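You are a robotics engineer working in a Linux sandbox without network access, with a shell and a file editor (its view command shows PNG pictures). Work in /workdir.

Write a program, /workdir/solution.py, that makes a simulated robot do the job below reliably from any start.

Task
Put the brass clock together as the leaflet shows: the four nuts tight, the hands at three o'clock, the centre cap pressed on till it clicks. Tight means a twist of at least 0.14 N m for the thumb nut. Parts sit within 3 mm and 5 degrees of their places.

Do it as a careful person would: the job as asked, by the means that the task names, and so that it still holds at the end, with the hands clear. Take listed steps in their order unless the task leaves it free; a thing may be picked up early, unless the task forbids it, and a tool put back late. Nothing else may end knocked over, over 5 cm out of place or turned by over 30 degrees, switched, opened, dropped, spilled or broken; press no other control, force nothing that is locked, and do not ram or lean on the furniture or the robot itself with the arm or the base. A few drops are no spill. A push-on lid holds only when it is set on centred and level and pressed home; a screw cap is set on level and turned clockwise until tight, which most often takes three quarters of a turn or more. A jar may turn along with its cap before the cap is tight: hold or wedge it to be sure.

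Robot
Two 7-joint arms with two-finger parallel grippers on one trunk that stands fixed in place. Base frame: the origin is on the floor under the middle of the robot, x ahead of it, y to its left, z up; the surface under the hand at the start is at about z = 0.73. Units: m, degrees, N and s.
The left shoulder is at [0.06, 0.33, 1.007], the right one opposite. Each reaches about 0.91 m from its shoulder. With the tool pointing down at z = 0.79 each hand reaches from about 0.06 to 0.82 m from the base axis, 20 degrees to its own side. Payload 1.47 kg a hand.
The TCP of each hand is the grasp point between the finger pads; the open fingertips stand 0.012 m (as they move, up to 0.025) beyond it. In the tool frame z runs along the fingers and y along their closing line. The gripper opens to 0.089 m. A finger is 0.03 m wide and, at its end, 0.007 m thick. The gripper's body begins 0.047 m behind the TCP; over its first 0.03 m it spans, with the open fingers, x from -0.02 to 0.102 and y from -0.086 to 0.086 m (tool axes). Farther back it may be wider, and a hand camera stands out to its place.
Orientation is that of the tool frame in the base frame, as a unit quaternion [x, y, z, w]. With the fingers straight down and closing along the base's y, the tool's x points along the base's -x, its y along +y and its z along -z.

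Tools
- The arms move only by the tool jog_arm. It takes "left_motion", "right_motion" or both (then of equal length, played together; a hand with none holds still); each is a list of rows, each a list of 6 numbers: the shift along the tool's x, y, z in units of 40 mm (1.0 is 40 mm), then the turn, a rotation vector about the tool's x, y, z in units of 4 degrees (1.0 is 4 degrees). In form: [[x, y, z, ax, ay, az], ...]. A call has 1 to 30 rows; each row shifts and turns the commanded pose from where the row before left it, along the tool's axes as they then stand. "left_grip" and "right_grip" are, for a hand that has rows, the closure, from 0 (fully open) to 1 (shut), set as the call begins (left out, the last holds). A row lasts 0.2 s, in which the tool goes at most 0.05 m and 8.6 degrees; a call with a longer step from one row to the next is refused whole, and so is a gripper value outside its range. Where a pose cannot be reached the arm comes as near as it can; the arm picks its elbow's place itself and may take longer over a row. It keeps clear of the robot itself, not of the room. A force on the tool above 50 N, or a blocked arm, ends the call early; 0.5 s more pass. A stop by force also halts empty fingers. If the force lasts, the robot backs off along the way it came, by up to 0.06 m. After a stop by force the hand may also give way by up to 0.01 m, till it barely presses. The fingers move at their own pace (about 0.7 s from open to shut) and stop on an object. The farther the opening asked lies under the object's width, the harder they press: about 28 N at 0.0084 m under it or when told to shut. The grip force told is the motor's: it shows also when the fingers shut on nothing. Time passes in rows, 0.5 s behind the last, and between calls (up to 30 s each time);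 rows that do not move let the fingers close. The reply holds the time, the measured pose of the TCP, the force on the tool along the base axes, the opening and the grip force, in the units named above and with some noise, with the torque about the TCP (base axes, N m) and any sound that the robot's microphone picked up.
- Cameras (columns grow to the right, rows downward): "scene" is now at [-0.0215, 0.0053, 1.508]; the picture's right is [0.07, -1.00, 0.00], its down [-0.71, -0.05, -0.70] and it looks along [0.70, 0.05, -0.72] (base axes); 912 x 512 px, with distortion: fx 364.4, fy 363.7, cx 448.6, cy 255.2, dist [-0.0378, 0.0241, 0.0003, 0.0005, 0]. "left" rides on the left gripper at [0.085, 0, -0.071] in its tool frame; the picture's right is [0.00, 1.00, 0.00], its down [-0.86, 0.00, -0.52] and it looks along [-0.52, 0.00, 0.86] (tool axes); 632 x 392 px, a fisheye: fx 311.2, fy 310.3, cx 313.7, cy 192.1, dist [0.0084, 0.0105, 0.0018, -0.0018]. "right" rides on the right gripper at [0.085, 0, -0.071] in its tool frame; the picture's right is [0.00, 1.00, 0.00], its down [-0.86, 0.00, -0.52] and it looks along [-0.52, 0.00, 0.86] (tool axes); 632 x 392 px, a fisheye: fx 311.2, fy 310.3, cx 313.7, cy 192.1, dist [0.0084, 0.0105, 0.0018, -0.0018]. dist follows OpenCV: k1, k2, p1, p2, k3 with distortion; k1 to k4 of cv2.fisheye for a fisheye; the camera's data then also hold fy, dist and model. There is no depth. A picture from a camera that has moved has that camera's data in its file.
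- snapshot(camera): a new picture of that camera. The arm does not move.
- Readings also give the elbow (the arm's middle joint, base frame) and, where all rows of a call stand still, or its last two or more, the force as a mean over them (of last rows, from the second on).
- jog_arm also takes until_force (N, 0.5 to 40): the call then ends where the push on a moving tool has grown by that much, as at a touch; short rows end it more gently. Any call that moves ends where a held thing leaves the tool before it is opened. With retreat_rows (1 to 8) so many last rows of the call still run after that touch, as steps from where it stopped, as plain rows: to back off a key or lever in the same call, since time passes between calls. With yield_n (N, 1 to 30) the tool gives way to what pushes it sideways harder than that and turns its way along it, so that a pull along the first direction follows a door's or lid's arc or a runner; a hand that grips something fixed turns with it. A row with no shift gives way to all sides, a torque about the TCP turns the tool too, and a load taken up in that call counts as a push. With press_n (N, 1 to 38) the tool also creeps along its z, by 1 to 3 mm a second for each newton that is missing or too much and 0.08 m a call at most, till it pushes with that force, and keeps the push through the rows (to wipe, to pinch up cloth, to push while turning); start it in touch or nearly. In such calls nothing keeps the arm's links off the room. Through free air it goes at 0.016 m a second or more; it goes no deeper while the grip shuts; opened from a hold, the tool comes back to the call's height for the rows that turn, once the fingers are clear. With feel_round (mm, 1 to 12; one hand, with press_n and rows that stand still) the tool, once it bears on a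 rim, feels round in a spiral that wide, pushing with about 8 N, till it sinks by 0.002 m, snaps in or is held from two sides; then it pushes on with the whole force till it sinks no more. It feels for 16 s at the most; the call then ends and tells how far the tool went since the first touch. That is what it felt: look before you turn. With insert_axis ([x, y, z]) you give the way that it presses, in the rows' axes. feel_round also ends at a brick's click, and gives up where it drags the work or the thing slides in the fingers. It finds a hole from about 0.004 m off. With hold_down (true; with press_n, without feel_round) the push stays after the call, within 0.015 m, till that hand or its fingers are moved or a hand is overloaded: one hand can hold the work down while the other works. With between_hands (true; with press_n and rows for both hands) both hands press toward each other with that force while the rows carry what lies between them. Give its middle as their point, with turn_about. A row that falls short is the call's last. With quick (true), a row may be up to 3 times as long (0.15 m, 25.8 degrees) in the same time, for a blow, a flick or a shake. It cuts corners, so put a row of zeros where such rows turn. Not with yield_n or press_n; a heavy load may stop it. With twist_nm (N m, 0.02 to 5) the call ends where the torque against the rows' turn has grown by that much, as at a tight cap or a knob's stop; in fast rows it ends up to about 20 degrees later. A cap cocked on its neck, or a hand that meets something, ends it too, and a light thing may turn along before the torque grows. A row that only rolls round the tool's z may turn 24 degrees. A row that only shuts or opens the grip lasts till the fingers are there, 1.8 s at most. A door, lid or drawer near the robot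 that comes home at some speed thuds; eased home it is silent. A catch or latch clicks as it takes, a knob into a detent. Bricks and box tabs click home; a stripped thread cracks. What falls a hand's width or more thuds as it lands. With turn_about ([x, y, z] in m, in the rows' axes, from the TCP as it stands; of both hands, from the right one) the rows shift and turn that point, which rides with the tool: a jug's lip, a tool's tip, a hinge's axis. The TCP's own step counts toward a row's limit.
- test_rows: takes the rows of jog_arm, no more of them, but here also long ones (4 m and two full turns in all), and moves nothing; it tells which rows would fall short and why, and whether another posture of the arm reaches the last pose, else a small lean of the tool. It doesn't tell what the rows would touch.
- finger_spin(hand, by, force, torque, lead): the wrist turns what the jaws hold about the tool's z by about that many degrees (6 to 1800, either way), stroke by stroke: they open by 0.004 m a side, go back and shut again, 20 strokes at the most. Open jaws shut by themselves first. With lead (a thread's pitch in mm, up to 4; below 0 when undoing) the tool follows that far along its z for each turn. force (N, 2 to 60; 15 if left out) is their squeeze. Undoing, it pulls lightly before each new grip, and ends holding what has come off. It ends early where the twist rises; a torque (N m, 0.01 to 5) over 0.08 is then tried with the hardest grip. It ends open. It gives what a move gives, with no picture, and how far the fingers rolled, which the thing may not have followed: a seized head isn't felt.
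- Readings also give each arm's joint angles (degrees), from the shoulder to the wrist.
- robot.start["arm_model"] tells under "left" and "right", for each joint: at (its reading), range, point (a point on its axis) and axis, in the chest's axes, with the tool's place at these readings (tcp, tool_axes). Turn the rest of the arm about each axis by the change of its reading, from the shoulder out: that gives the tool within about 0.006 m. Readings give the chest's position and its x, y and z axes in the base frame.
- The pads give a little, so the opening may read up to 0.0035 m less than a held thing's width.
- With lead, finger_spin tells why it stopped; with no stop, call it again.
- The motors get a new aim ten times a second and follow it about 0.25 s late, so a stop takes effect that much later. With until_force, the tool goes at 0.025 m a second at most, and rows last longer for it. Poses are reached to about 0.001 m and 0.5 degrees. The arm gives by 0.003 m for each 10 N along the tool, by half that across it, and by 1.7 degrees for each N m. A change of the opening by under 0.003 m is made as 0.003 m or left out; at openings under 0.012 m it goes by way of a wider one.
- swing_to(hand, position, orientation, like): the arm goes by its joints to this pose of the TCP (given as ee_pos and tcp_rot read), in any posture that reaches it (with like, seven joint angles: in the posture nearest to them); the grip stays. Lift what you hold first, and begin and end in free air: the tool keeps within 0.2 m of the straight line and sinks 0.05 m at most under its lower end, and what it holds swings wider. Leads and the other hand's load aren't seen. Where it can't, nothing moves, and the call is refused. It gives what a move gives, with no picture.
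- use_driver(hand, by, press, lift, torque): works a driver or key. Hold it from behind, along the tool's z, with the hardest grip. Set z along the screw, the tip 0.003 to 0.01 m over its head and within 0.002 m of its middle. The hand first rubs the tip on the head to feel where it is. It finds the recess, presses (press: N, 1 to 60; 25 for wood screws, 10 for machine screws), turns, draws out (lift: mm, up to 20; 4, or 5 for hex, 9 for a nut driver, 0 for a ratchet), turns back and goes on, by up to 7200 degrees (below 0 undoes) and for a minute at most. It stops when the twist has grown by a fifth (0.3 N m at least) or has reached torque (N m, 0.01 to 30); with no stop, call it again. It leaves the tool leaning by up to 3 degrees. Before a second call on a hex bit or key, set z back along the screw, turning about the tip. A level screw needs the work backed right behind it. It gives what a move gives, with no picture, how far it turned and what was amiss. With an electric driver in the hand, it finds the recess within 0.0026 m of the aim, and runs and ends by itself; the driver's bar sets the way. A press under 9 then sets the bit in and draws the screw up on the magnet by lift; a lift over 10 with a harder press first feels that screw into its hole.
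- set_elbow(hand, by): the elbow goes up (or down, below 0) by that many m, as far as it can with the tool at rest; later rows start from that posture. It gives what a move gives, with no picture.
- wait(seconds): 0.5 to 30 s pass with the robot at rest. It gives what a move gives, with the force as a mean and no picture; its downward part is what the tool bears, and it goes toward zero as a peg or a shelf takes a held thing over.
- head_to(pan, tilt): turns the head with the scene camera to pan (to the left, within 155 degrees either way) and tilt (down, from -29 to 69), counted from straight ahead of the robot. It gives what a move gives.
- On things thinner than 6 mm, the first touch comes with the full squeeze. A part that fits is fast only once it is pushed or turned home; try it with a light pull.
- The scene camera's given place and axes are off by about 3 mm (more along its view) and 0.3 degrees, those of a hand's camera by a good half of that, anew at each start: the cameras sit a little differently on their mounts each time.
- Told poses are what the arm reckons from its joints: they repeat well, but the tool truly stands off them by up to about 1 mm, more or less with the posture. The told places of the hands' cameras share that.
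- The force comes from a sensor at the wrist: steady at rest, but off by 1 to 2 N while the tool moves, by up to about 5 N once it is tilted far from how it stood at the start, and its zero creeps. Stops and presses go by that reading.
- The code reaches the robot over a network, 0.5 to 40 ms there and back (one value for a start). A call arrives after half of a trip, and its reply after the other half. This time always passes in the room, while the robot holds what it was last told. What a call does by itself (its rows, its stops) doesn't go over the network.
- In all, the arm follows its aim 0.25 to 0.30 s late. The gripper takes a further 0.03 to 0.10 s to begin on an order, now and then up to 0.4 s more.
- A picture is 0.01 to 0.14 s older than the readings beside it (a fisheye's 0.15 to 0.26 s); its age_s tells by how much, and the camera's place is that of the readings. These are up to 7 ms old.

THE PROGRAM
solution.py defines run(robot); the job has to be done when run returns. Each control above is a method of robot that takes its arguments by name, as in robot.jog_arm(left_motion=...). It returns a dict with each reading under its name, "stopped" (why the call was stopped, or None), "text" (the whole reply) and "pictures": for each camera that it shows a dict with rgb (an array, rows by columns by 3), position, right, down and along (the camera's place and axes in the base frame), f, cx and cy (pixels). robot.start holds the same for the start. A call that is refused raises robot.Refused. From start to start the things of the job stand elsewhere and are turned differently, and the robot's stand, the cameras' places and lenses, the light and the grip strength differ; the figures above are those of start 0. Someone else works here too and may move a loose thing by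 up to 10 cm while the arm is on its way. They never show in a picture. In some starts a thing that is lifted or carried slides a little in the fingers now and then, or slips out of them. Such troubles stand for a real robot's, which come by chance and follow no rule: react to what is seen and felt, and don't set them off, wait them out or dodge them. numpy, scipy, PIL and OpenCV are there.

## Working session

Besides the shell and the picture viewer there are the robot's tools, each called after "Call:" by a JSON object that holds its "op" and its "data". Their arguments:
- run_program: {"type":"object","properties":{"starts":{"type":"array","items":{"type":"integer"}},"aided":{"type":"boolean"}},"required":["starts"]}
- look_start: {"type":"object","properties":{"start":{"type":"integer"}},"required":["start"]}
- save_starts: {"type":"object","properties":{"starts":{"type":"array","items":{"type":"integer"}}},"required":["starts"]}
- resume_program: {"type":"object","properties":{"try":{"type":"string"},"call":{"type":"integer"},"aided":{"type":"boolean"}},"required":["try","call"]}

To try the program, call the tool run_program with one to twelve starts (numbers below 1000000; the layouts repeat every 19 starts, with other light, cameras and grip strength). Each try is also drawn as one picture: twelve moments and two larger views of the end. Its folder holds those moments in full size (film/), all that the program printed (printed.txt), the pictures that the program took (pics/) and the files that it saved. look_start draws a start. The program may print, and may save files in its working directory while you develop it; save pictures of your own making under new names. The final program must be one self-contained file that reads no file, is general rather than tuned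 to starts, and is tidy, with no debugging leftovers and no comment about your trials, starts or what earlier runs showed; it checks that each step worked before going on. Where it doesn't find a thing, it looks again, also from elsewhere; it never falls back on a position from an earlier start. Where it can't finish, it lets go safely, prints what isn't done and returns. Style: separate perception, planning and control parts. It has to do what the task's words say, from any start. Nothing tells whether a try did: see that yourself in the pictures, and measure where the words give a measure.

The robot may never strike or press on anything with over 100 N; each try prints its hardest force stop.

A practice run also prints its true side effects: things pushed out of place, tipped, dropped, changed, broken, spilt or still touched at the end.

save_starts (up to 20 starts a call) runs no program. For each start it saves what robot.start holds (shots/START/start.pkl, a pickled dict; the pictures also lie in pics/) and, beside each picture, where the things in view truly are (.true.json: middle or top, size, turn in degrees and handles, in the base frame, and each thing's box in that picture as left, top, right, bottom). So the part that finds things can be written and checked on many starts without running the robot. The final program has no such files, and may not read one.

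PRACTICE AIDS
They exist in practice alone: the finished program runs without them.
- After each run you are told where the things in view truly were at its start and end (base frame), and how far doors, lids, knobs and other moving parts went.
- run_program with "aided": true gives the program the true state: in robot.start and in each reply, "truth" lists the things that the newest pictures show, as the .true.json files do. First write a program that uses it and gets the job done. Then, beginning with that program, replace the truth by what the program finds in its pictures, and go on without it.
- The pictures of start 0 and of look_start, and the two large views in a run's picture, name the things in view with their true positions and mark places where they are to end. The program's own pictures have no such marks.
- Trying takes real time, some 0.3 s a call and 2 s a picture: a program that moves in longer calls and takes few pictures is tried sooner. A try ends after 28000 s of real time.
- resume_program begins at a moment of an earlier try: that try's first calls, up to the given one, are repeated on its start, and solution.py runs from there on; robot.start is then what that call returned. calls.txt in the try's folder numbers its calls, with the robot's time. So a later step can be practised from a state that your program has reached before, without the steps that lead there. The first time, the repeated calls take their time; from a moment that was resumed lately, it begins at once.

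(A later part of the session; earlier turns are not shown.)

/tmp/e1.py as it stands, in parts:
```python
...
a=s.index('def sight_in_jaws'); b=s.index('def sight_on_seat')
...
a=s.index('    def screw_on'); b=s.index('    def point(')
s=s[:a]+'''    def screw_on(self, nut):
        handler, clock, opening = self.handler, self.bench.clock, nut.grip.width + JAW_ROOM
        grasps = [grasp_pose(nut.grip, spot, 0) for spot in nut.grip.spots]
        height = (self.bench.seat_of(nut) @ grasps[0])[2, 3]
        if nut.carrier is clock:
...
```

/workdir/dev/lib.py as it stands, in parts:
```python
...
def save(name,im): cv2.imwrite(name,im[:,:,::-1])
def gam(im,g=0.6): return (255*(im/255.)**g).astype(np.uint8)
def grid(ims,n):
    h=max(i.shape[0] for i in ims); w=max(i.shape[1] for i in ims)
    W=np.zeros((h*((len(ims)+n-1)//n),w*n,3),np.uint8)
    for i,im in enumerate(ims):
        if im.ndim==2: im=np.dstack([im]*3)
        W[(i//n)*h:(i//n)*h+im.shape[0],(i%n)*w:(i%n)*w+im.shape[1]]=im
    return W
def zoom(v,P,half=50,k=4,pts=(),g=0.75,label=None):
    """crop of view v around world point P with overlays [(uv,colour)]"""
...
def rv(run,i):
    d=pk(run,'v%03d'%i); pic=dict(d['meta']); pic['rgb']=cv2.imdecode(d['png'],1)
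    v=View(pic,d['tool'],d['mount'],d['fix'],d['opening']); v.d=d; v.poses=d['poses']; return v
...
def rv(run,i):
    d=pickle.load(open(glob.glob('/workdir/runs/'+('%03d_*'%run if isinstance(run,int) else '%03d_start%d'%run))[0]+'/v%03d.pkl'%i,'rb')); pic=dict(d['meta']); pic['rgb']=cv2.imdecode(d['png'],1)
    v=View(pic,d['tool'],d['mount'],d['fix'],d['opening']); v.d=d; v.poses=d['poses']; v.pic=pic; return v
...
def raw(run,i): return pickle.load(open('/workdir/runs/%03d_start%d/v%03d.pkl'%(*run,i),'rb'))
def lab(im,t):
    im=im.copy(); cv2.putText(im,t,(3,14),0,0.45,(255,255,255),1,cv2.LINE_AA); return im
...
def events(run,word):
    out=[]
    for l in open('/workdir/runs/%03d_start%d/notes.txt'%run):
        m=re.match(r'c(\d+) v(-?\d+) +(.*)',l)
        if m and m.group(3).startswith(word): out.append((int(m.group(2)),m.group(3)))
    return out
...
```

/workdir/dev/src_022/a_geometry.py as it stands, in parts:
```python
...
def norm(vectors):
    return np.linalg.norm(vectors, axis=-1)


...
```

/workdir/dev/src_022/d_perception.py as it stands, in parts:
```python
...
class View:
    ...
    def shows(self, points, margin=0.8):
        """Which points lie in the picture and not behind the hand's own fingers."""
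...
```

Call:
{"op": "run_program", "data": {"starts": [15,20,27,28], "aided": true}}

```text
start 15: the program ran to its end; ended at 688 s after 479 calls; force stops 0; side effects: skel hour wheel on the floor; picture: runs/023_start15/film.png
truly, at the start (base frame, m): clock back plate middle [0.793, 0.053, 0.783], turned -89.0 degrees; spring barrel middle [0.753, 0.381, 0.767], turned -112.0 degrees; escape wheel middle [0.633, 0.334, 0.767], turned -112.0 degrees; clock anchor middle [0.666, 0.414, 0.767], turned -112.0 degrees; large clock wheel middle [0.717, 0.294, 0.767], turned -112.0 degrees; medium clock wheel middle [0.684, 0.215, 0.767], turned -112.0 degrees; hour wheel middle [0.602, 0.26, 0.752], turned -112.0 degrees; clock pillar middle [0.639, -0.084, 0.767], turned -93.0 degrees; clock pillar middle [0.636, -0.129, 0.767], turned -93.0 degrees; clock pillar middle [0.634, -0.174, 0.767], turned -93.0 degrees; clock pillar middle [0.632, -0.219, 0.767], turned -93.0 degrees; hour hand middle [0.61, -0.267, 0.748], turned -93.0 degrees; minute hand middle [0.614, -0.309, 0.748], turned -93.0 degrees; clock front plate middle [0.827, -0.14, 0.752], turned -88.0 degrees; clock dial middle [0.876, -0.31, 0.739], turned -87.0 degrees; thumb nut middle [0.581, -0.082, 0.75], turned -93.0 degrees
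truly, at the end (base frame, m): clock back plate middle [0.623, 0.034, 0.783], turned -100.0 degrees; spring barrel middle [0.759, 0.448, 0.747], turned 118.0 degrees; escape wheel middle [0.633, 0.333, 0.767], turned -78.0 degrees; clock anchor middle [0.666, 0.414, 0.767], turned -101.0 degrees; large clock wheel middle [0.647, 0.227, 0.764], turned 8.0 degrees; medium clock wheel middle [0.664, 0.14, 0.751], turned -126.0 degrees; hour wheel middle [0.266, 0.895, 0.01], turned 147.0 degrees; clock pillar middle [0.628, -0.057, 0.752], turned 14.0 degrees; clock pillar middle [0.636, -0.129, 0.767], turned -93.0 degrees; clock pillar middle [0.597, -0.162, 0.751], turned -113.0 degrees; clock pillar middle [0.632, -0.249, 0.751], turned 178.0 degrees; hour hand middle [0.555, -0.236, 0.748], turned -119.0 degrees; minute hand middle [0.636, -0.337, 0.734], turned -86.0 degrees; clock front plate middle [0.827, -0.14, 0.752], turned -90.0 degrees; clock dial middle [0.9, -0.429, 0.739], turned 120.0 degrees; thumb nut middle [0.581, -0.082, 0.75], turned -93.0 degrees
The clock is together.

start 20: the program ran to its end; ended at 716 s after 499 calls; force stops 0; side effects: none; picture: runs/023_start20/film.png
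truly, at the start (base frame, m): clock back plate middle [0.791, 0.06, 0.783], turned -78.0 degrees; spring barrel middle [0.698, 0.415, 0.767], turned -82.0 degrees; escape wheel middle [0.618, 0.313, 0.767], turned -82.0 degrees; clock anchor middle [0.606, 0.399, 0.767], turned -82.0 degrees; large clock wheel middle [0.711, 0.321, 0.767], turned -82.0 degrees; medium clock wheel middle [0.722, 0.236, 0.767], turned -82.0 degrees; hour wheel middle [0.628, 0.234, 0.752], turned -82.0 degrees; clock pillar middle [0.663, -0.142, 0.767], turned -98.0 degrees; clock pillar middle [0.656, -0.187, 0.767], turned -98.0 degrees; clock pillar middle [0.649, -0.232, 0.767], turned -98.0 degrees; clock pillar middle [0.643, -0.276, 0.767], turned -98.0 degrees; hour hand middle [0.616, -0.322, 0.748], turned -98.0 degrees; minute hand middle [0.616, -0.363, 0.748], turned -98.0 degrees; clock front plate middle [0.827, -0.129, 0.752], turned -88.0 degrees; clock dial middle [0.815, -0.299, 0.739], turned -86.0 degrees; thumb nut middle [0.605, -0.134, 0.75], turned -98.0 degrees
truly, at the end (base frame, m): clock back plate middle [0.624, 0.005, 0.783], turned -87.0 degrees; spring barrel middle [0.698, 0.414, 0.767], turned -89.0 degrees; escape wheel middle [0.61, 0.357, 0.764], turned -134.0 degrees; clock anchor middle [0.611, 0.491, 0.74], turned 72.0 degrees; large clock wheel middle [0.711, 0.32, 0.767], turned -65.0 degrees; medium clock wheel middle [0.719, 0.246, 0.76], turned -80.0 degrees; hour wheel middle [0.565, 0.101, 0.738], turned -60.0 degrees; clock pillar middle [0.646, -0.166, 0.751], turned -36.0 degrees; clock pillar middle [0.656, -0.187, 0.767], turned -99.0 degrees; clock pillar middle [0.649, -0.232, 0.767], turned -107.0 degrees; clock pillar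 middle [0.642, -0.276, 0.767], turned -79.0 degrees; hour hand middle [0.618, -0.302, 0.748], turned 51.0 degrees; minute hand middle [0.615, -0.363, 0.748], turned -99.0 degrees; clock front plate middle [0.827, -0.127, 0.752], turned -88.0 degrees; clock dial middle [0.727, -0.394, 0.739], turned -4.0 degrees; thumb nut middle [0.605, -0.134, 0.75], turned -99.0 degrees
The clock is together.

start 27: the program ran to its end; ended at 715 s after 499 calls; force stops 0; side effects: skel escape on the floor; picture: runs/023_start27/film.png
truly, at the start (base frame, m): clock back plate middle [0.742, 0.081, 0.783], turned -86.0 degrees; spring barrel middle [0.718, 0.425, 0.767], turned -88.0 degrees; escape wheel middle [0.628, 0.332, 0.767], turned -88.0 degrees; clock anchor middle [0.626, 0.419, 0.767], turned -88.0 degrees; large clock wheel middle [0.721, 0.33, 0.767], turned -88.0 degrees; medium clock wheel middle [0.724, 0.245, 0.767], turned -88.0 degrees; hour wheel middle [0.63, 0.252, 0.752], turned -88.0 degrees; clock pillar middle [0.655, -0.088, 0.767], turned -89.0 degrees; clock pillar middle [0.656, -0.133, 0.767], turned -89.0 degrees; clock pillar middle [0.657, -0.178, 0.767], turned -89.0 degrees; clock pillar middle [0.657, -0.223, 0.767], turned -89.0 degrees; hour hand middle [0.638, -0.273, 0.748], turned -89.0 degrees; minute hand middle [0.645, -0.314, 0.748], turned -89.0 degrees; clock front plate middle [0.8, -0.137, 0.752], turned -87.0 degrees; clock dial middle [0.764, -0.301, 0.739], turned -101.0 degrees; thumb nut middle [0.597, -0.089, 0.75], turned -89.0 degrees
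truly, at the end (base frame, m): clock back plate middle [0.616, 0.028, 0.783], turned -88.0 degrees; spring barrel middle [0.716, 0.461, 0.766], turned -66.0 degrees; escape wheel middle [0.505, 0.281, 0.012], turned -116.0 degrees; clock anchor middle [0.641, 0.37, 0.757], turned 149.0 degrees; large clock wheel middle [0.735, 0.343, 0.765], turned -77.0 degrees; medium clock wheel middle [0.656, 0.164, 0.746], turned -79.0 degrees; hour wheel middle [0.776, 0.285, 0.74], turned -84.0 degrees; clock pillar middle [0.634, -0.107, 0.751], turned -47.0 degrees; clock pillar middle [0.656, -0.133, 0.767], turned -89.0 degrees; clock pillar middle [0.697, -0.186, 0.745], turned 135.0 degrees; clock pillar middle [0.726, -0.213, 0.737], turned -11.0 degrees; hour hand middle [0.638, -0.273, 0.748], turned -88.0 degrees; minute hand middle [0.604, -0.37, 0.734], turned -16.0 degrees; clock front plate middle [0.806, -0.141, 0.752], turned -87.0 degrees; clock dial middle [0.683, -0.24, 0.762], turned -154.0 degrees; thumb nut middle [0.597, -0.089, 0.75], turned -89.0 degrees
The clock is together.

start 28: the program ran to its end; ended at 698 s after 487 calls; force stops 0; side effects: none; picture: runs/023_start28/film.png
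truly, at the start (base frame, m): clock back plate middle [0.701, 0.041, 0.783], turned -94.0 degrees; spring barrel middle [0.667, 0.406, 0.767], turned -83.0 degrees; escape wheel middle [0.587, 0.305, 0.767], turned -83.0 degrees; clock anchor middle [0.575, 0.391, 0.767], turned -83.0 degrees; large clock wheel middle [0.679, 0.312, 0.767], turned -83.0 degrees; medium clock wheel middle [0.69, 0.228, 0.767], turned -83.0 degrees; hour wheel middle [0.597, 0.226, 0.752], turned -83.0 degrees; clock pillar middle [0.656, -0.098, 0.767], turned -87.0 degrees; clock pillar middle [0.658, -0.143, 0.767], turned -87.0 degrees; clock pillar middle [0.661, -0.188, 0.767], turned -87.0 degrees; clock pillar middle [0.663, -0.233, 0.767], turned -87.0 degrees; hour hand middle [0.646, -0.283, 0.748], turned -87.0 degrees; minute hand middle [0.654, -0.323, 0.748], turned -87.0 degrees; clock front plate middle [0.819, -0.139, 0.752], turned -86.0 degrees; clock dial middle [0.772, -0.312, 0.739], turned -97.0 degrees; thumb nut middle [0.598, -0.101, 0.75], turned -87.0 degrees
truly, at the end (base frame, m): clock back plate middle [0.616, 0.021, 0.783], turned -90.0 degrees; spring barrel middle [0.667, 0.406, 0.767], turned -84.0 degrees; escape wheel middle [0.589, 0.283, 0.764], turned -120.0 degrees; clock anchor middle [0.611, 0.528, 0.743], turned -5.0 degrees; large clock wheel middle [0.621, 0.288, 0.763], turned -93.0 degrees; medium clock wheel middle [0.797, 0.267, 0.751], turned 57.0 degrees; hour wheel middle [0.628, 0.113, 0.738], turned 6.0 degrees; clock pillar middle [0.731, -0.138, 0.737], turned -113.0 degrees; clock pillar middle [0.658, -0.143, 0.767], turned -87.0 degrees; clock pillar middle [0.639, -0.209, 0.751], turned -32.0 degrees; clock pillar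 middle [0.652, -0.26, 0.751], turned -21.0 degrees; hour hand middle [0.638, -0.246, 0.748], turned 135.0 degrees; minute hand middle [0.66, -0.301, 0.748], turned 75.0 degrees; clock front plate middle [0.822, -0.133, 0.752], turned -87.0 degrees; clock dial middle [0.684, -0.381, 0.748], turned -21.0 degrees; thumb nut middle [0.598, -0.101, 0.75], turned -87.0 degrees
The clock is together.
```

```bash
cd /workdir; cat > /tmp/t8.py <<'E'
exec(open('/workdir/dev/lib.py').read())
W={'anchor':'anchor','escape':'escape','barrel':'barrel','large':'large','medium':'medium','pillar':'pillar','front':'front','nut':'nut','dial':'dial','hour wheel':'hour wheel','hour hand':'hour hand','minute':'minute hand','cap':'cap'}
cases=[]
for s in (15,20,27,28):
    run=(23,s); ims=[]
    print(s,[t for i,t in events(run,'SKIP')],[t for i,t in events(run,'SETBACK')])
    for i,t in events(run,'DROP'):
        m=re.match(r'DROP (.*?) (\d+) \[',t); name,first=m.group(1),int(m.group(2))
        v=rv(run,first); before=raw(run,first-1); w=[x for k,x in W.items() if name.startswith(k)][0]
        P=v.poses[name][:3,3]
        t0=[x for x in before['truth'] if w in x['name']]; 
        t1=[x for x in v.d['truth'] if w in x['name']]
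        old=[x['centre'] for x in t0]
        new=[x for x in t1 if x['centre'] not in old] or [x for x in t1 if norm(1000*np.array(x['centre'][:2])-P[:2])<25]
        x=new[0] if new else None
        txt='%s %s'%(name,'d%.0f z%.0f t%d'%(norm(1000*np.array(x['centre'][:2])-P[:2]),1000*x['centre'][2],x['tilt']) if x else '?')
        cases.append((run,name,first,x))
        ims.append(lab(gam(cv2.resize(v.rgb[:330,66:566],None,fx=0.8,fy=0.8,interpolation=cv2.INTER_AREA),0.75),txt))
        print(txt,end='; ')
    print()
    save('pics/drop%d.png'%s,grid(ims,4))
pickle.dump(cases,open('dev/drops.pkl','wb'))
E
python /tmp/t8.py
```

```text
15 ['SKIP anchor what the left hand held has slipped out', 'SKIP nut 4 the fingers met something on their way down'] []
escape wheel d1 z767 t0; barrel d66 z747 t126; large wheel d95 z764 t135; medium wheel d78 z751 t142; hour wheel d719 z10 t126; hour hand d50 z748 t180; minute hand d53 z734 t0; nut 2 ?; pillar 4 d30 z751 t90; pillar 1 d30 z752 t88; pillar 3 d39 z751 t90; cap ?; dial d121 z739 t180; front plate d8 z752 t0; 
20 [] []
anchor d89 z740 t101; escape wheel d45 z764 t42; barrel d1 z767 t0; large wheel d0 z767 t0; medium wheel d11 z760 t59; hour wheel d147 z738 t180; hour hand d23 z748 t180; minute hand d20 z748 t0; nut 4 ?; nut 2 ?; pillar 4 d2 z767 t0; pillar 1 d30 z751 t90; pillar 3 d2 z767 t0; cap ?; dial d131 z739 t180; front plate d7 z752 t0; 
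27 [] []
anchor d55 z757 t120; escape wheel d134 z12 t109; barrel d36 z766 t26; large wheel d19 z765 t56; medium wheel d106 z746 t59; hour wheel d149 z740 t127; hour hand d15 z748 t0; minute hand d59 z734 t180; nut 4 ?; nut 2 d2 z750 t0; pillar 4 d69 z737 t90; pillar 1 d28 z751 t90; pillar 3 d41 z745 t110; cap ?; dial d101 z762 t170; front plate d13 z752 t0; 
28 ['SKIP nut 4 the fingers met something on their way down'] []
anchor d139 z743 t120; escape wheel d18 z764 t41; barrel d0 z767 t0; large wheel d62 z763 t48; medium wheel d115 z751 t142; hour wheel d95 z740 t127; hour hand d43 z748 t180; minute hand d36 z748 t180; nut 2 ?; pillar 4 d29 z751 t90; pillar 1 d85 z737 t90; pillar 3 d30 z751 t90; cap ?; dial d112 z748 t171; front plate d12 z752 t0; 
```

View /workdir/pics/drop27.png

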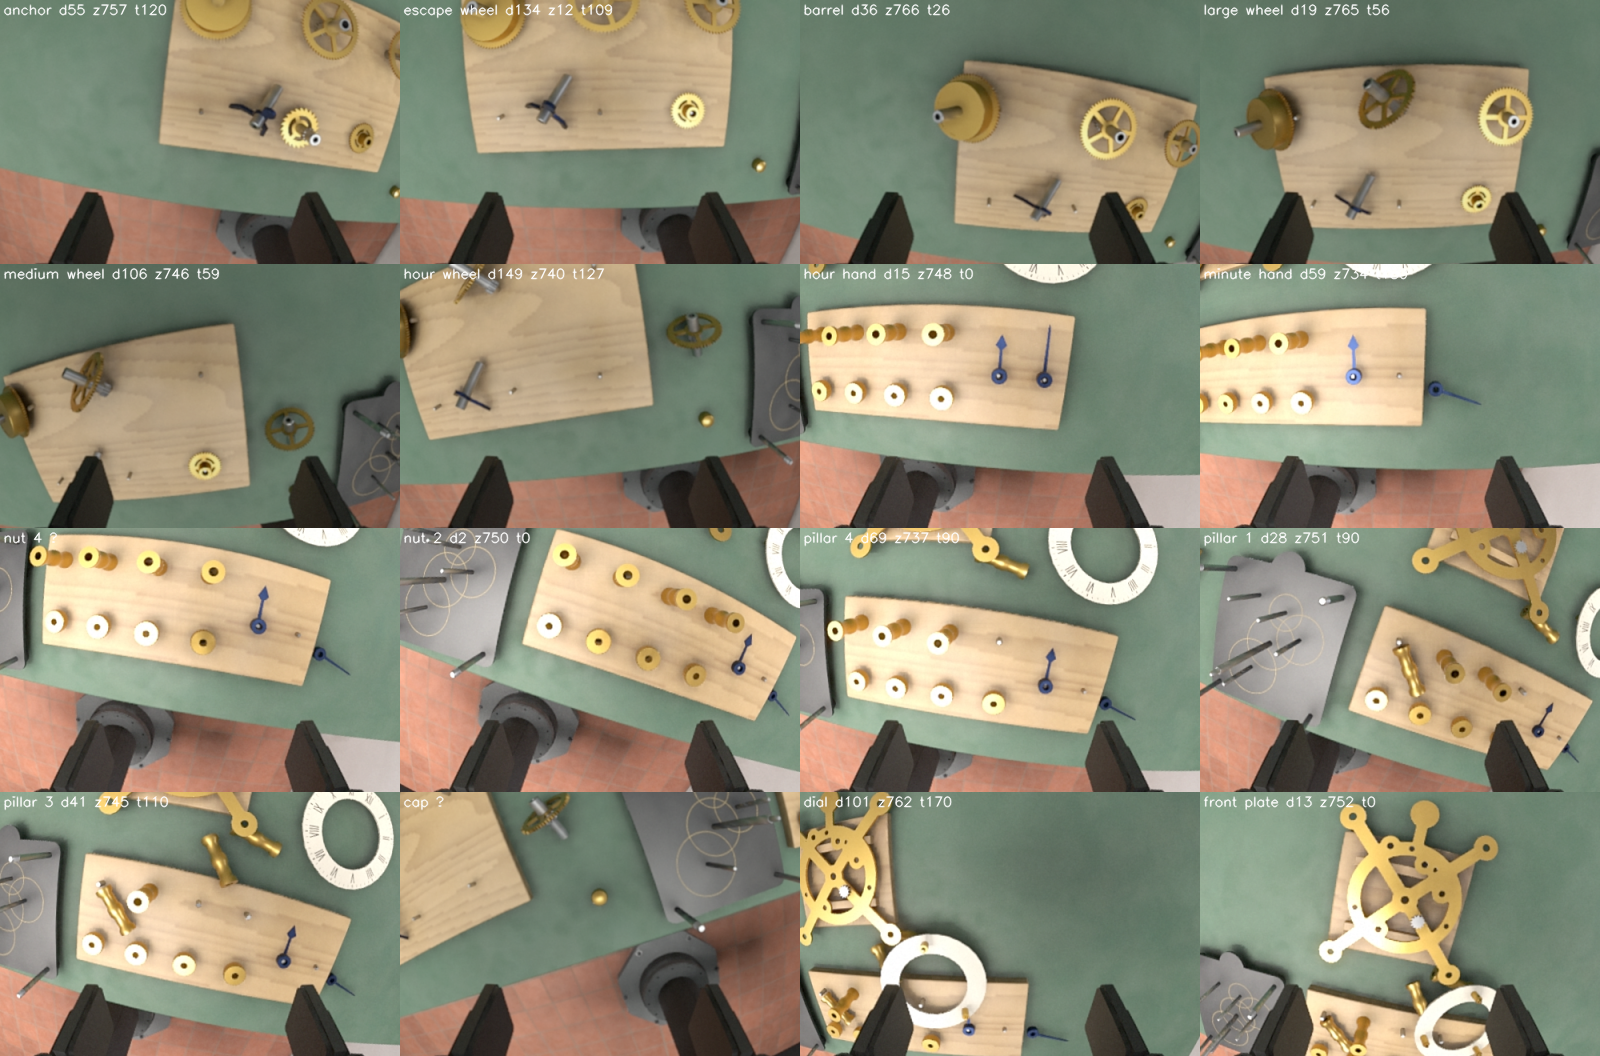

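```bash
cd /workdir; cat > /tmp/t9.py <<'E'
exec(open('/workdir/dev/lib.py').read())
cases=pickle.load(open('dev/drops.pkl','rb')); ims=[]
want=[(15,'barrel'),(15,'large wheel'),(15,'medium wheel'),(15,'pillar 4'),(20,'anchor'),(20,'escape wheel'),(20,'medium wheel'),(27,'large wheel'),(27,'hour wheel'),(28,'hour wheel'),(27,'pillar 4'),(28,'pillar 1'),(28,'pillar 4'),(28,'hour hand'),(27,'anchor')]
for run,name,first,x in cases:
    if (run[1],name) in want:
        P=1000*np.array(x['centre'])
        vs=[rv(run,first+k) for k in range(3)]
        v=max(vs,key=lambda v:v.shows(P[None],15)[0]/norm(v.eye-P))
        ims.append(zoom(v,P,50,3,label='%d %s t%d'%(run[1],name,x['tilt'])))
save('pics/a.png',grid(ims,5))
E
python /tmp/t9.py
```

```text
(no output)
```

View /workdir/pics/a.png

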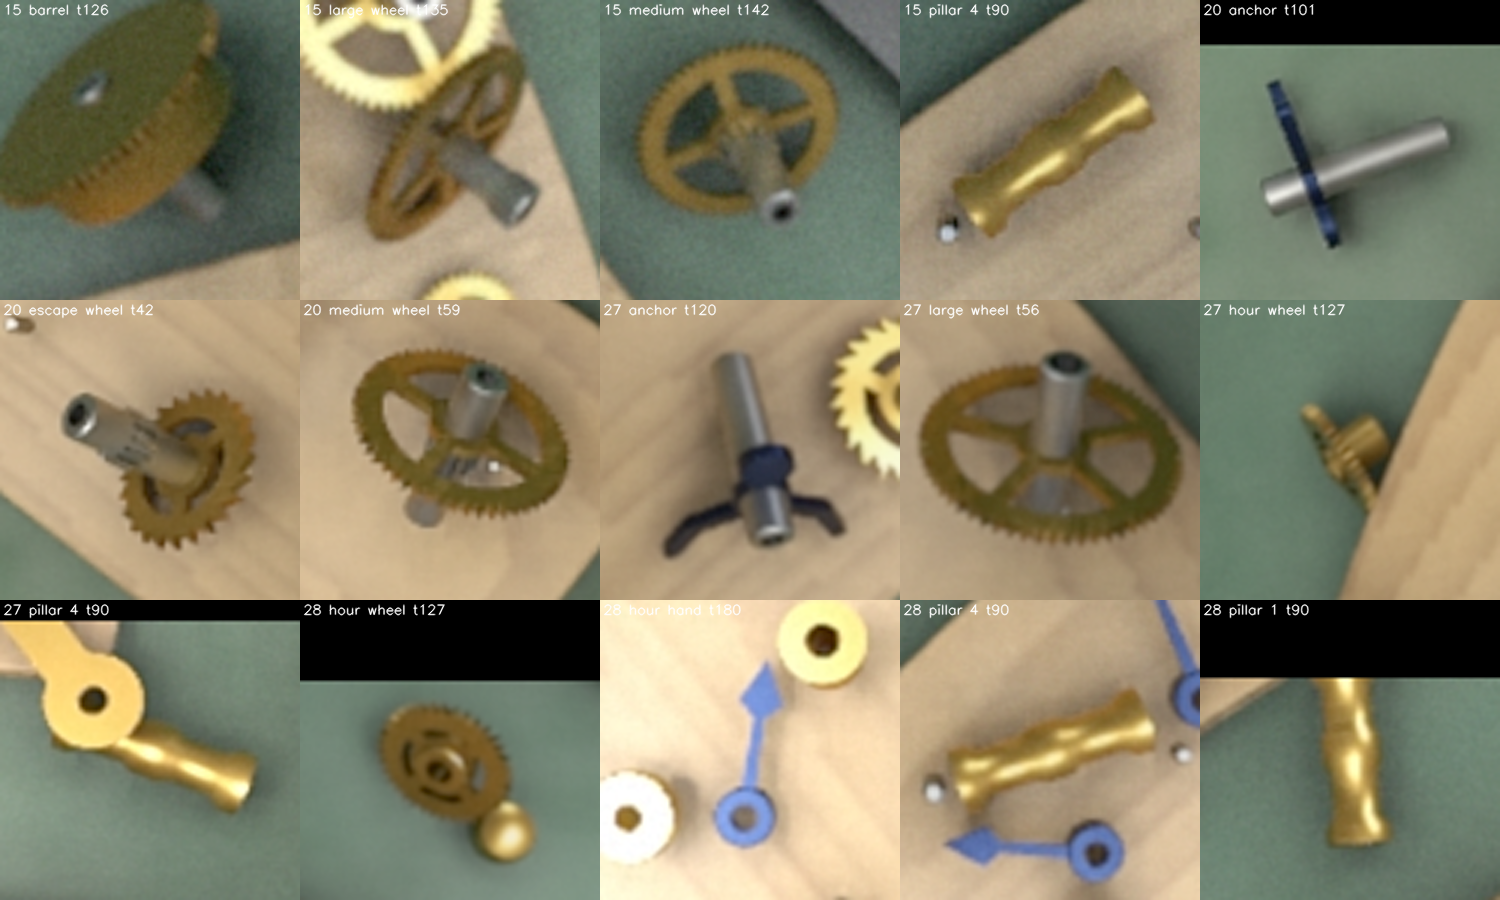

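```bash
cd /workdir; wc -l dev/src/*.py; cat dev/src/a_geometry.py dev/src/b_shapes.py
```

```text
  141 dev/src/a_geometry.py
  170 dev/src/b_shapes.py
  231 dev/src/c_kit.py
  392 dev/src/d_perception.py
  206 dev/src/e_planning.py
  255 dev/src/f_control.py
  506 dev/src/g_job.py
 1901 total
"""Assembles the brass skeleton clock.

Lengths are in mm and angles in degrees, save where the robot is spoken to.
A pose is a 4 x 4 matrix.  The file has these parts: geometry, models of the
kit and the gripper, perception, planning, control, and the job itself.
"""
import re
from dataclasses import dataclass, field, replace
from functools import partial
from itertools import islice, product

import cv2
import numpy as np
from scipy import fft
from scipy.optimize import least_squares
from scipy.spatial import cKDTree
from scipy.spatial.transform import Rotation


# =============================================================================
# Geometry
# =============================================================================

UP = np.array([0.0, 0.0, 1.0])


def frame(axes, origin):
    pose = np.eye(4)
    pose[:3, :3], pose[:3, 3] = axes, origin
    return pose


def turn(vector):
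    """The rotation matrix of a rotation vector in degrees."""
    return Rotation.from_rotvec(np.radians(vector)).as_matrix()


def turn_vector(axes):
    return np.degrees(Rotation.from_matrix(axes[:3, :3]).as_rotvec())


def upright(x, y, z, yaw=0.0):
    return frame(turn([0, 0, yaw]), [x, y, z])


def shifted(pose, by):
    return frame(pose[:3, :3], pose[:3, 3] + by)


def at_height(pose, z):
    return shifted(pose, UP * (z - pose[2, 3]))


def nudged(pose, step, about):
    """The pose after a shift and turn (six numbers) in the frame `about`."""
    return about @ frame(turn(step[3:]), step[:3]) @ inverse(about) @ pose


def squared_up(pose):
    """The pose without the skew that rounding leaves in its axes."""
    return frame(Rotation.from_matrix(pose[:3, :3]).as_matrix(), pose[:3, 3])


def inverse(pose):
    return frame(pose[:3, :3].T, -pose[:3, :3].T @ pose[:3, 3])


def apply(pose, points):
    return np.asarray(points, float) @ pose[:3, :3].T + pose[:3, 3]


def yaw_of(pose):
    return float(np.degrees(np.arctan2(pose[1, 0] - pose[0, 1], pose[0, 0] + pose[1, 1])))


def tilt_of(pose):
    return float(np.degrees(np.arccos(np.clip(pose[2, 2], -1, 1))))


def heading(angle):
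    return np.array([np.cos(np.radians(angle)), np.sin(np.radians(angle)), 0.0])


def bearing(vector):
    return float(np.degrees(np.arctan2(vector[1], vector[0])))


def wrap(angle):
    return (angle + 180.0) % 360.0 - 180.0


def norm(vectors):
    return np.linalg.norm(vectors, axis=-1)


def gap(a, b):
    """The level distance between two poses."""
    return float(norm(a[:2, 3] - b[:2, 3]))


# Flat figures, as functions that give the signed distance from their outline.

def disc(x, y, radius):
    return lambda p: np.hypot(p[..., 0] - x, p[..., 1] - y) - radius


def ring(inner, outer):
    return lambda p: np.abs(np.hypot(p[..., 0], p[..., 1]) - (inner + outer) / 2) - (outer - inner) / 2


def oblong(x, y, half_x, half_y, corner=0.0):
    def distance(p):
        q = np.abs(p[..., :2] - [x, y]) - [half_x - corner, half_y - corner]
        return norm(np.maximum(q, 0)) + np.minimum(q.max(-1), 0) - corner
    return distance


def bar(start, end, width):
    start, span = np.array(start, float), np.subtract(end, start)

    def distance(p):
        q = p[..., :2] - start
        return norm(q - np.clip(q @ span / (span @ span), 0, 1)[..., None] * span) - width / 2
    return distance


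def kite(x, back, front, half_width):
    def distance(p):
        return np.max([(side * (p[..., 0] - x) * half_width + (np.abs(p[..., 1]) - half_width) * length)
                       / np.hypot(length, half_width) for side, length in ((-1, back), (1, front))], axis=0)
    return distance


def union(*figures):
    return lambda p: np.min([figure(p) for figure in figures], axis=0)


def cut(figure, *holes):
    return lambda p: np.maximum(figure(p), -union(*holes)(p))


# =============================================================================
# Shapes: solids whose edges are looked for in pictures and kept clear of
# =============================================================================

STEP, GOLD_LINE, DARK_LINE = 0, 1, -1


@dataclass
class Edges:
    """Points on a shape's edges, the edges' directions, and their kinds."""
    points: np.ndarray
    along: np.ndarray
    kind: np.ndarray

    @staticmethod
    def of(points, along, kind=STEP):
        return Edges(points, np.broadcast_to(along, points.shape), np.full(len(points), kind))

    @staticmethod
    def joined(pieces):
        pieces = list(pieces) + [Edges.of(np.zeros((0, 3)), UP)]
        return Edges(*(np.concatenate([getattr(piece, name) for piece in pieces])
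                       for name in ("points", "along", "kind")))

    def only(self, keep):
        return Edges(self.points[keep], self.along[keep], self.kind[keep])

    def placed(self, pose):
        return Edges(apply(pose, self.points), self.along @ pose[:3, :3].T, self.kind)


def circle(x, y, z, radius):
    """Points on a level circle, and the outward directions there."""
    count = int(np.clip(4 * radius, 14, 72))
    angles = np.arange(count) * 2 * np.pi / count
    outward = np.c_[np.cos(angles), np.sin(angles), np.zeros(count)]
    return [x, y, z] + radius * outward, outward


def sight_line(points, eye, low, high):
    """Where the lines from the points to the eye enter and leave a layer, and which cross it."""
    span = eye - points
    rise = np.where(np.abs(span[:, 2]) < 1e-6, 1e-6, span[:, 2])
    shares = np.sort(np.clip(np.c_[low - points[:, 2], high - points[:, 2]] / rise[:, None], 0, 1))
    enter, leave = (points + shares[:, [i]] * span for i in (0, 1))
    return enter, leave, np.abs(leave[:, 2] - enter[:, 2]) > 0.3


class Drawing:
    """Lines on a face that looks up."""

    def __init__(self, lines):
        self.lines, self.cloud = lines, np.zeros((0, 3))

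    def edges(self, eye):
        return self.lines.only(self.lines.points[:, 2] < eye[2])

    def hides(self, points, eye, margin):
        return np.zeros(len(points), bool)


def round_mark(radius, z, x=0.0, y=0.0, kind=STEP):
    points, outward = circle(x, y, z, radius)
    return Drawing(Edges.of(points, np.cross(UP, outward), kind))


def stroke(start, end, count):
    span = np.subtract(end, start)
    return Edges.of(start + (np.arange(count)[:, None] + 0.5) / count * span, span / norm(span), DARK_LINE)


class Prism:
    """An upright solid.  `show` names its edges that pictures show well."""

    def __init__(self, rim, outward, low, high, show):
        self.rim, self.outward, self.low, self.high, self.show = rim, outward, low, high, show

    def edges(self, eye):
        facing = np.sum((eye - self.rim) * self.outward, axis=1) > 0
        pieces = []
        for name, z, open_to_eye in (("top", self.high, eye[2] > self.high), ("foot", self.low, eye[2] < self.low)):
            line = Edges.of(self.rim + z * UP, np.cross(UP, self.outward))
            if name in self.show:
                pieces.append(line.only(facing | open_to_eye))
            elif "outline" in self.show:
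                pieces.append(line.only(facing != open_to_eye))
        return Edges.joined(pieces)


class Rod(Prism):
    def __init__(self, radius, low, high, x=0.0, y=0.0, show="top sides"):
        super().__init__(*circle(x, y, 0.0, radius), low, high, show)
        self.radius, self.centre = radius, np.array([x, y, 0.0])
        wall = self.rim[::2] if radius > 3.5 else self.rim[::4]
        lid = [self.centre + (wall - self.centre) * share for share in np.arange(0, 1, 4 / radius)]
        self.cloud = np.concatenate([wall + z * UP for z in np.linspace(low, high, int((high - low) / 5) + 2)]
                                    + [layer + high * UP for layer in lid])

    def edges(self, eye):
        pieces = [super().edges(eye)]
        away = norm((eye - self.centre)[:2])
        if "sides" in self.show and away > 3 * self.radius:
            heights = np.arange(self.low + 1.5, self.high - 1.0, 2.0)[:, None] * UP
            for side in (-1, 1):
                outward = heading(bearing(eye - self.centre) + side * np.degrees(np.arccos(self.radius / away)))
                pieces.append(Edges.of(self.centre + self.radius * outward + heights, -side * UP))
        return Edges.joined(pieces)

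    def hides(self, points, eye, margin):
        enter, leave, crosses = sight_line(points, eye, self.low, self.high)
        start, span = (enter - self.centre)[:, :2], (leave - enter)[:, :2]
        share = np.clip(-np.sum(start * span, 1) / np.maximum(np.sum(span * span, 1), 1e-9), 0, 1)
        return crosses & (norm(start + share[:, None] * span) < self.radius + margin)


class Slab(Prism):
    """A flat figure with a thickness; `size` bounds the figure."""

    def __init__(self, figure, size, low, high, show="outline", spacing=3.0):
        self.figure = figure
        ticks = np.arange(-size, size, 0.25)
        inside = figure(np.stack(np.meshgrid(ticks, ticks), -1)) < 0
        chains = cv2.findContours(inside.astype(np.uint8), cv2.RETR_LIST, cv2.CHAIN_APPROX_NONE)[0]
        rim = np.concatenate([ticks[chain[::int(np.clip(len(chain) / 12, 1, spacing / 0.28)), 0]] for chain in chains])
        for _ in range(2):
            slope = np.stack([figure(rim + step) - figure(rim - step) for step in 0.4 * np.eye(2)], 1) / 0.8
            outward = slope / np.maximum(norm(slope), 1e-6)[:, None]
            rim = rim - figure(rim)[:, None] * outward
        smooth = norm(slope) > 0.97
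        super().__init__(np.pad(rim[smooth], ((0, 0), (0, 1))), np.pad(outward[smooth], ((0, 0), (0, 1))), low, high, show)
        face = np.stack(np.meshgrid(ticks[::20], ticks[::20], [0.0]), -1).reshape(-1, 3)
        self.cloud = np.concatenate([self.rim + low * UP, self.rim + high * UP, face[figure(face) < 0] + high * UP])

    def hides(self, points, eye, margin):
        enter, leave, crosses = sight_line(points, eye, self.low, self.high)
        hidden = np.zeros(len(points), bool)
        if crosses.any():
            probes = enter[crosses] + np.linspace(0, 1, 5)[:, None, None] * (leave - enter)[crosses]
            hidden[crosses] = self.figure(probes).min(0) < margin
        return hidden


class Shape:
    def __init__(self, *solids):
        self.solids = solids
        self.cloud = np.concatenate([solid.cloud for solid in solids])
        self.radius, self.top = norm(self.cloud[:, :2]).max(), self.cloud[:, 2].max()

    def edges(self, eye):
        """The edges that an eye sees; both are in the shape's own frame."""
        edges = Edges.joined(solid.edges(eye) for solid in self.solids)
        return edges.only(~self.hides(edges.points, eye, -0.2))

    def hides(self, points, eye, margin):
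        return np.any([solid.hides(points, eye, margin) for solid in self.solids], axis=0)


class Placed:
    """A shape at a pose, as a solid of a larger shape."""

    def __init__(self, shape, pose):
        self.shape, self.pose, self.cloud = shape, pose, apply(pose, shape.cloud)

    def edges(self, eye):
        return self.shape.edges(apply(inverse(self.pose), eye)).placed(self.pose)

    def hides(self, points, eye, margin):
        return self.shape.hides(apply(inverse(self.pose), points), apply(inverse(self.pose), eye), margin)
```

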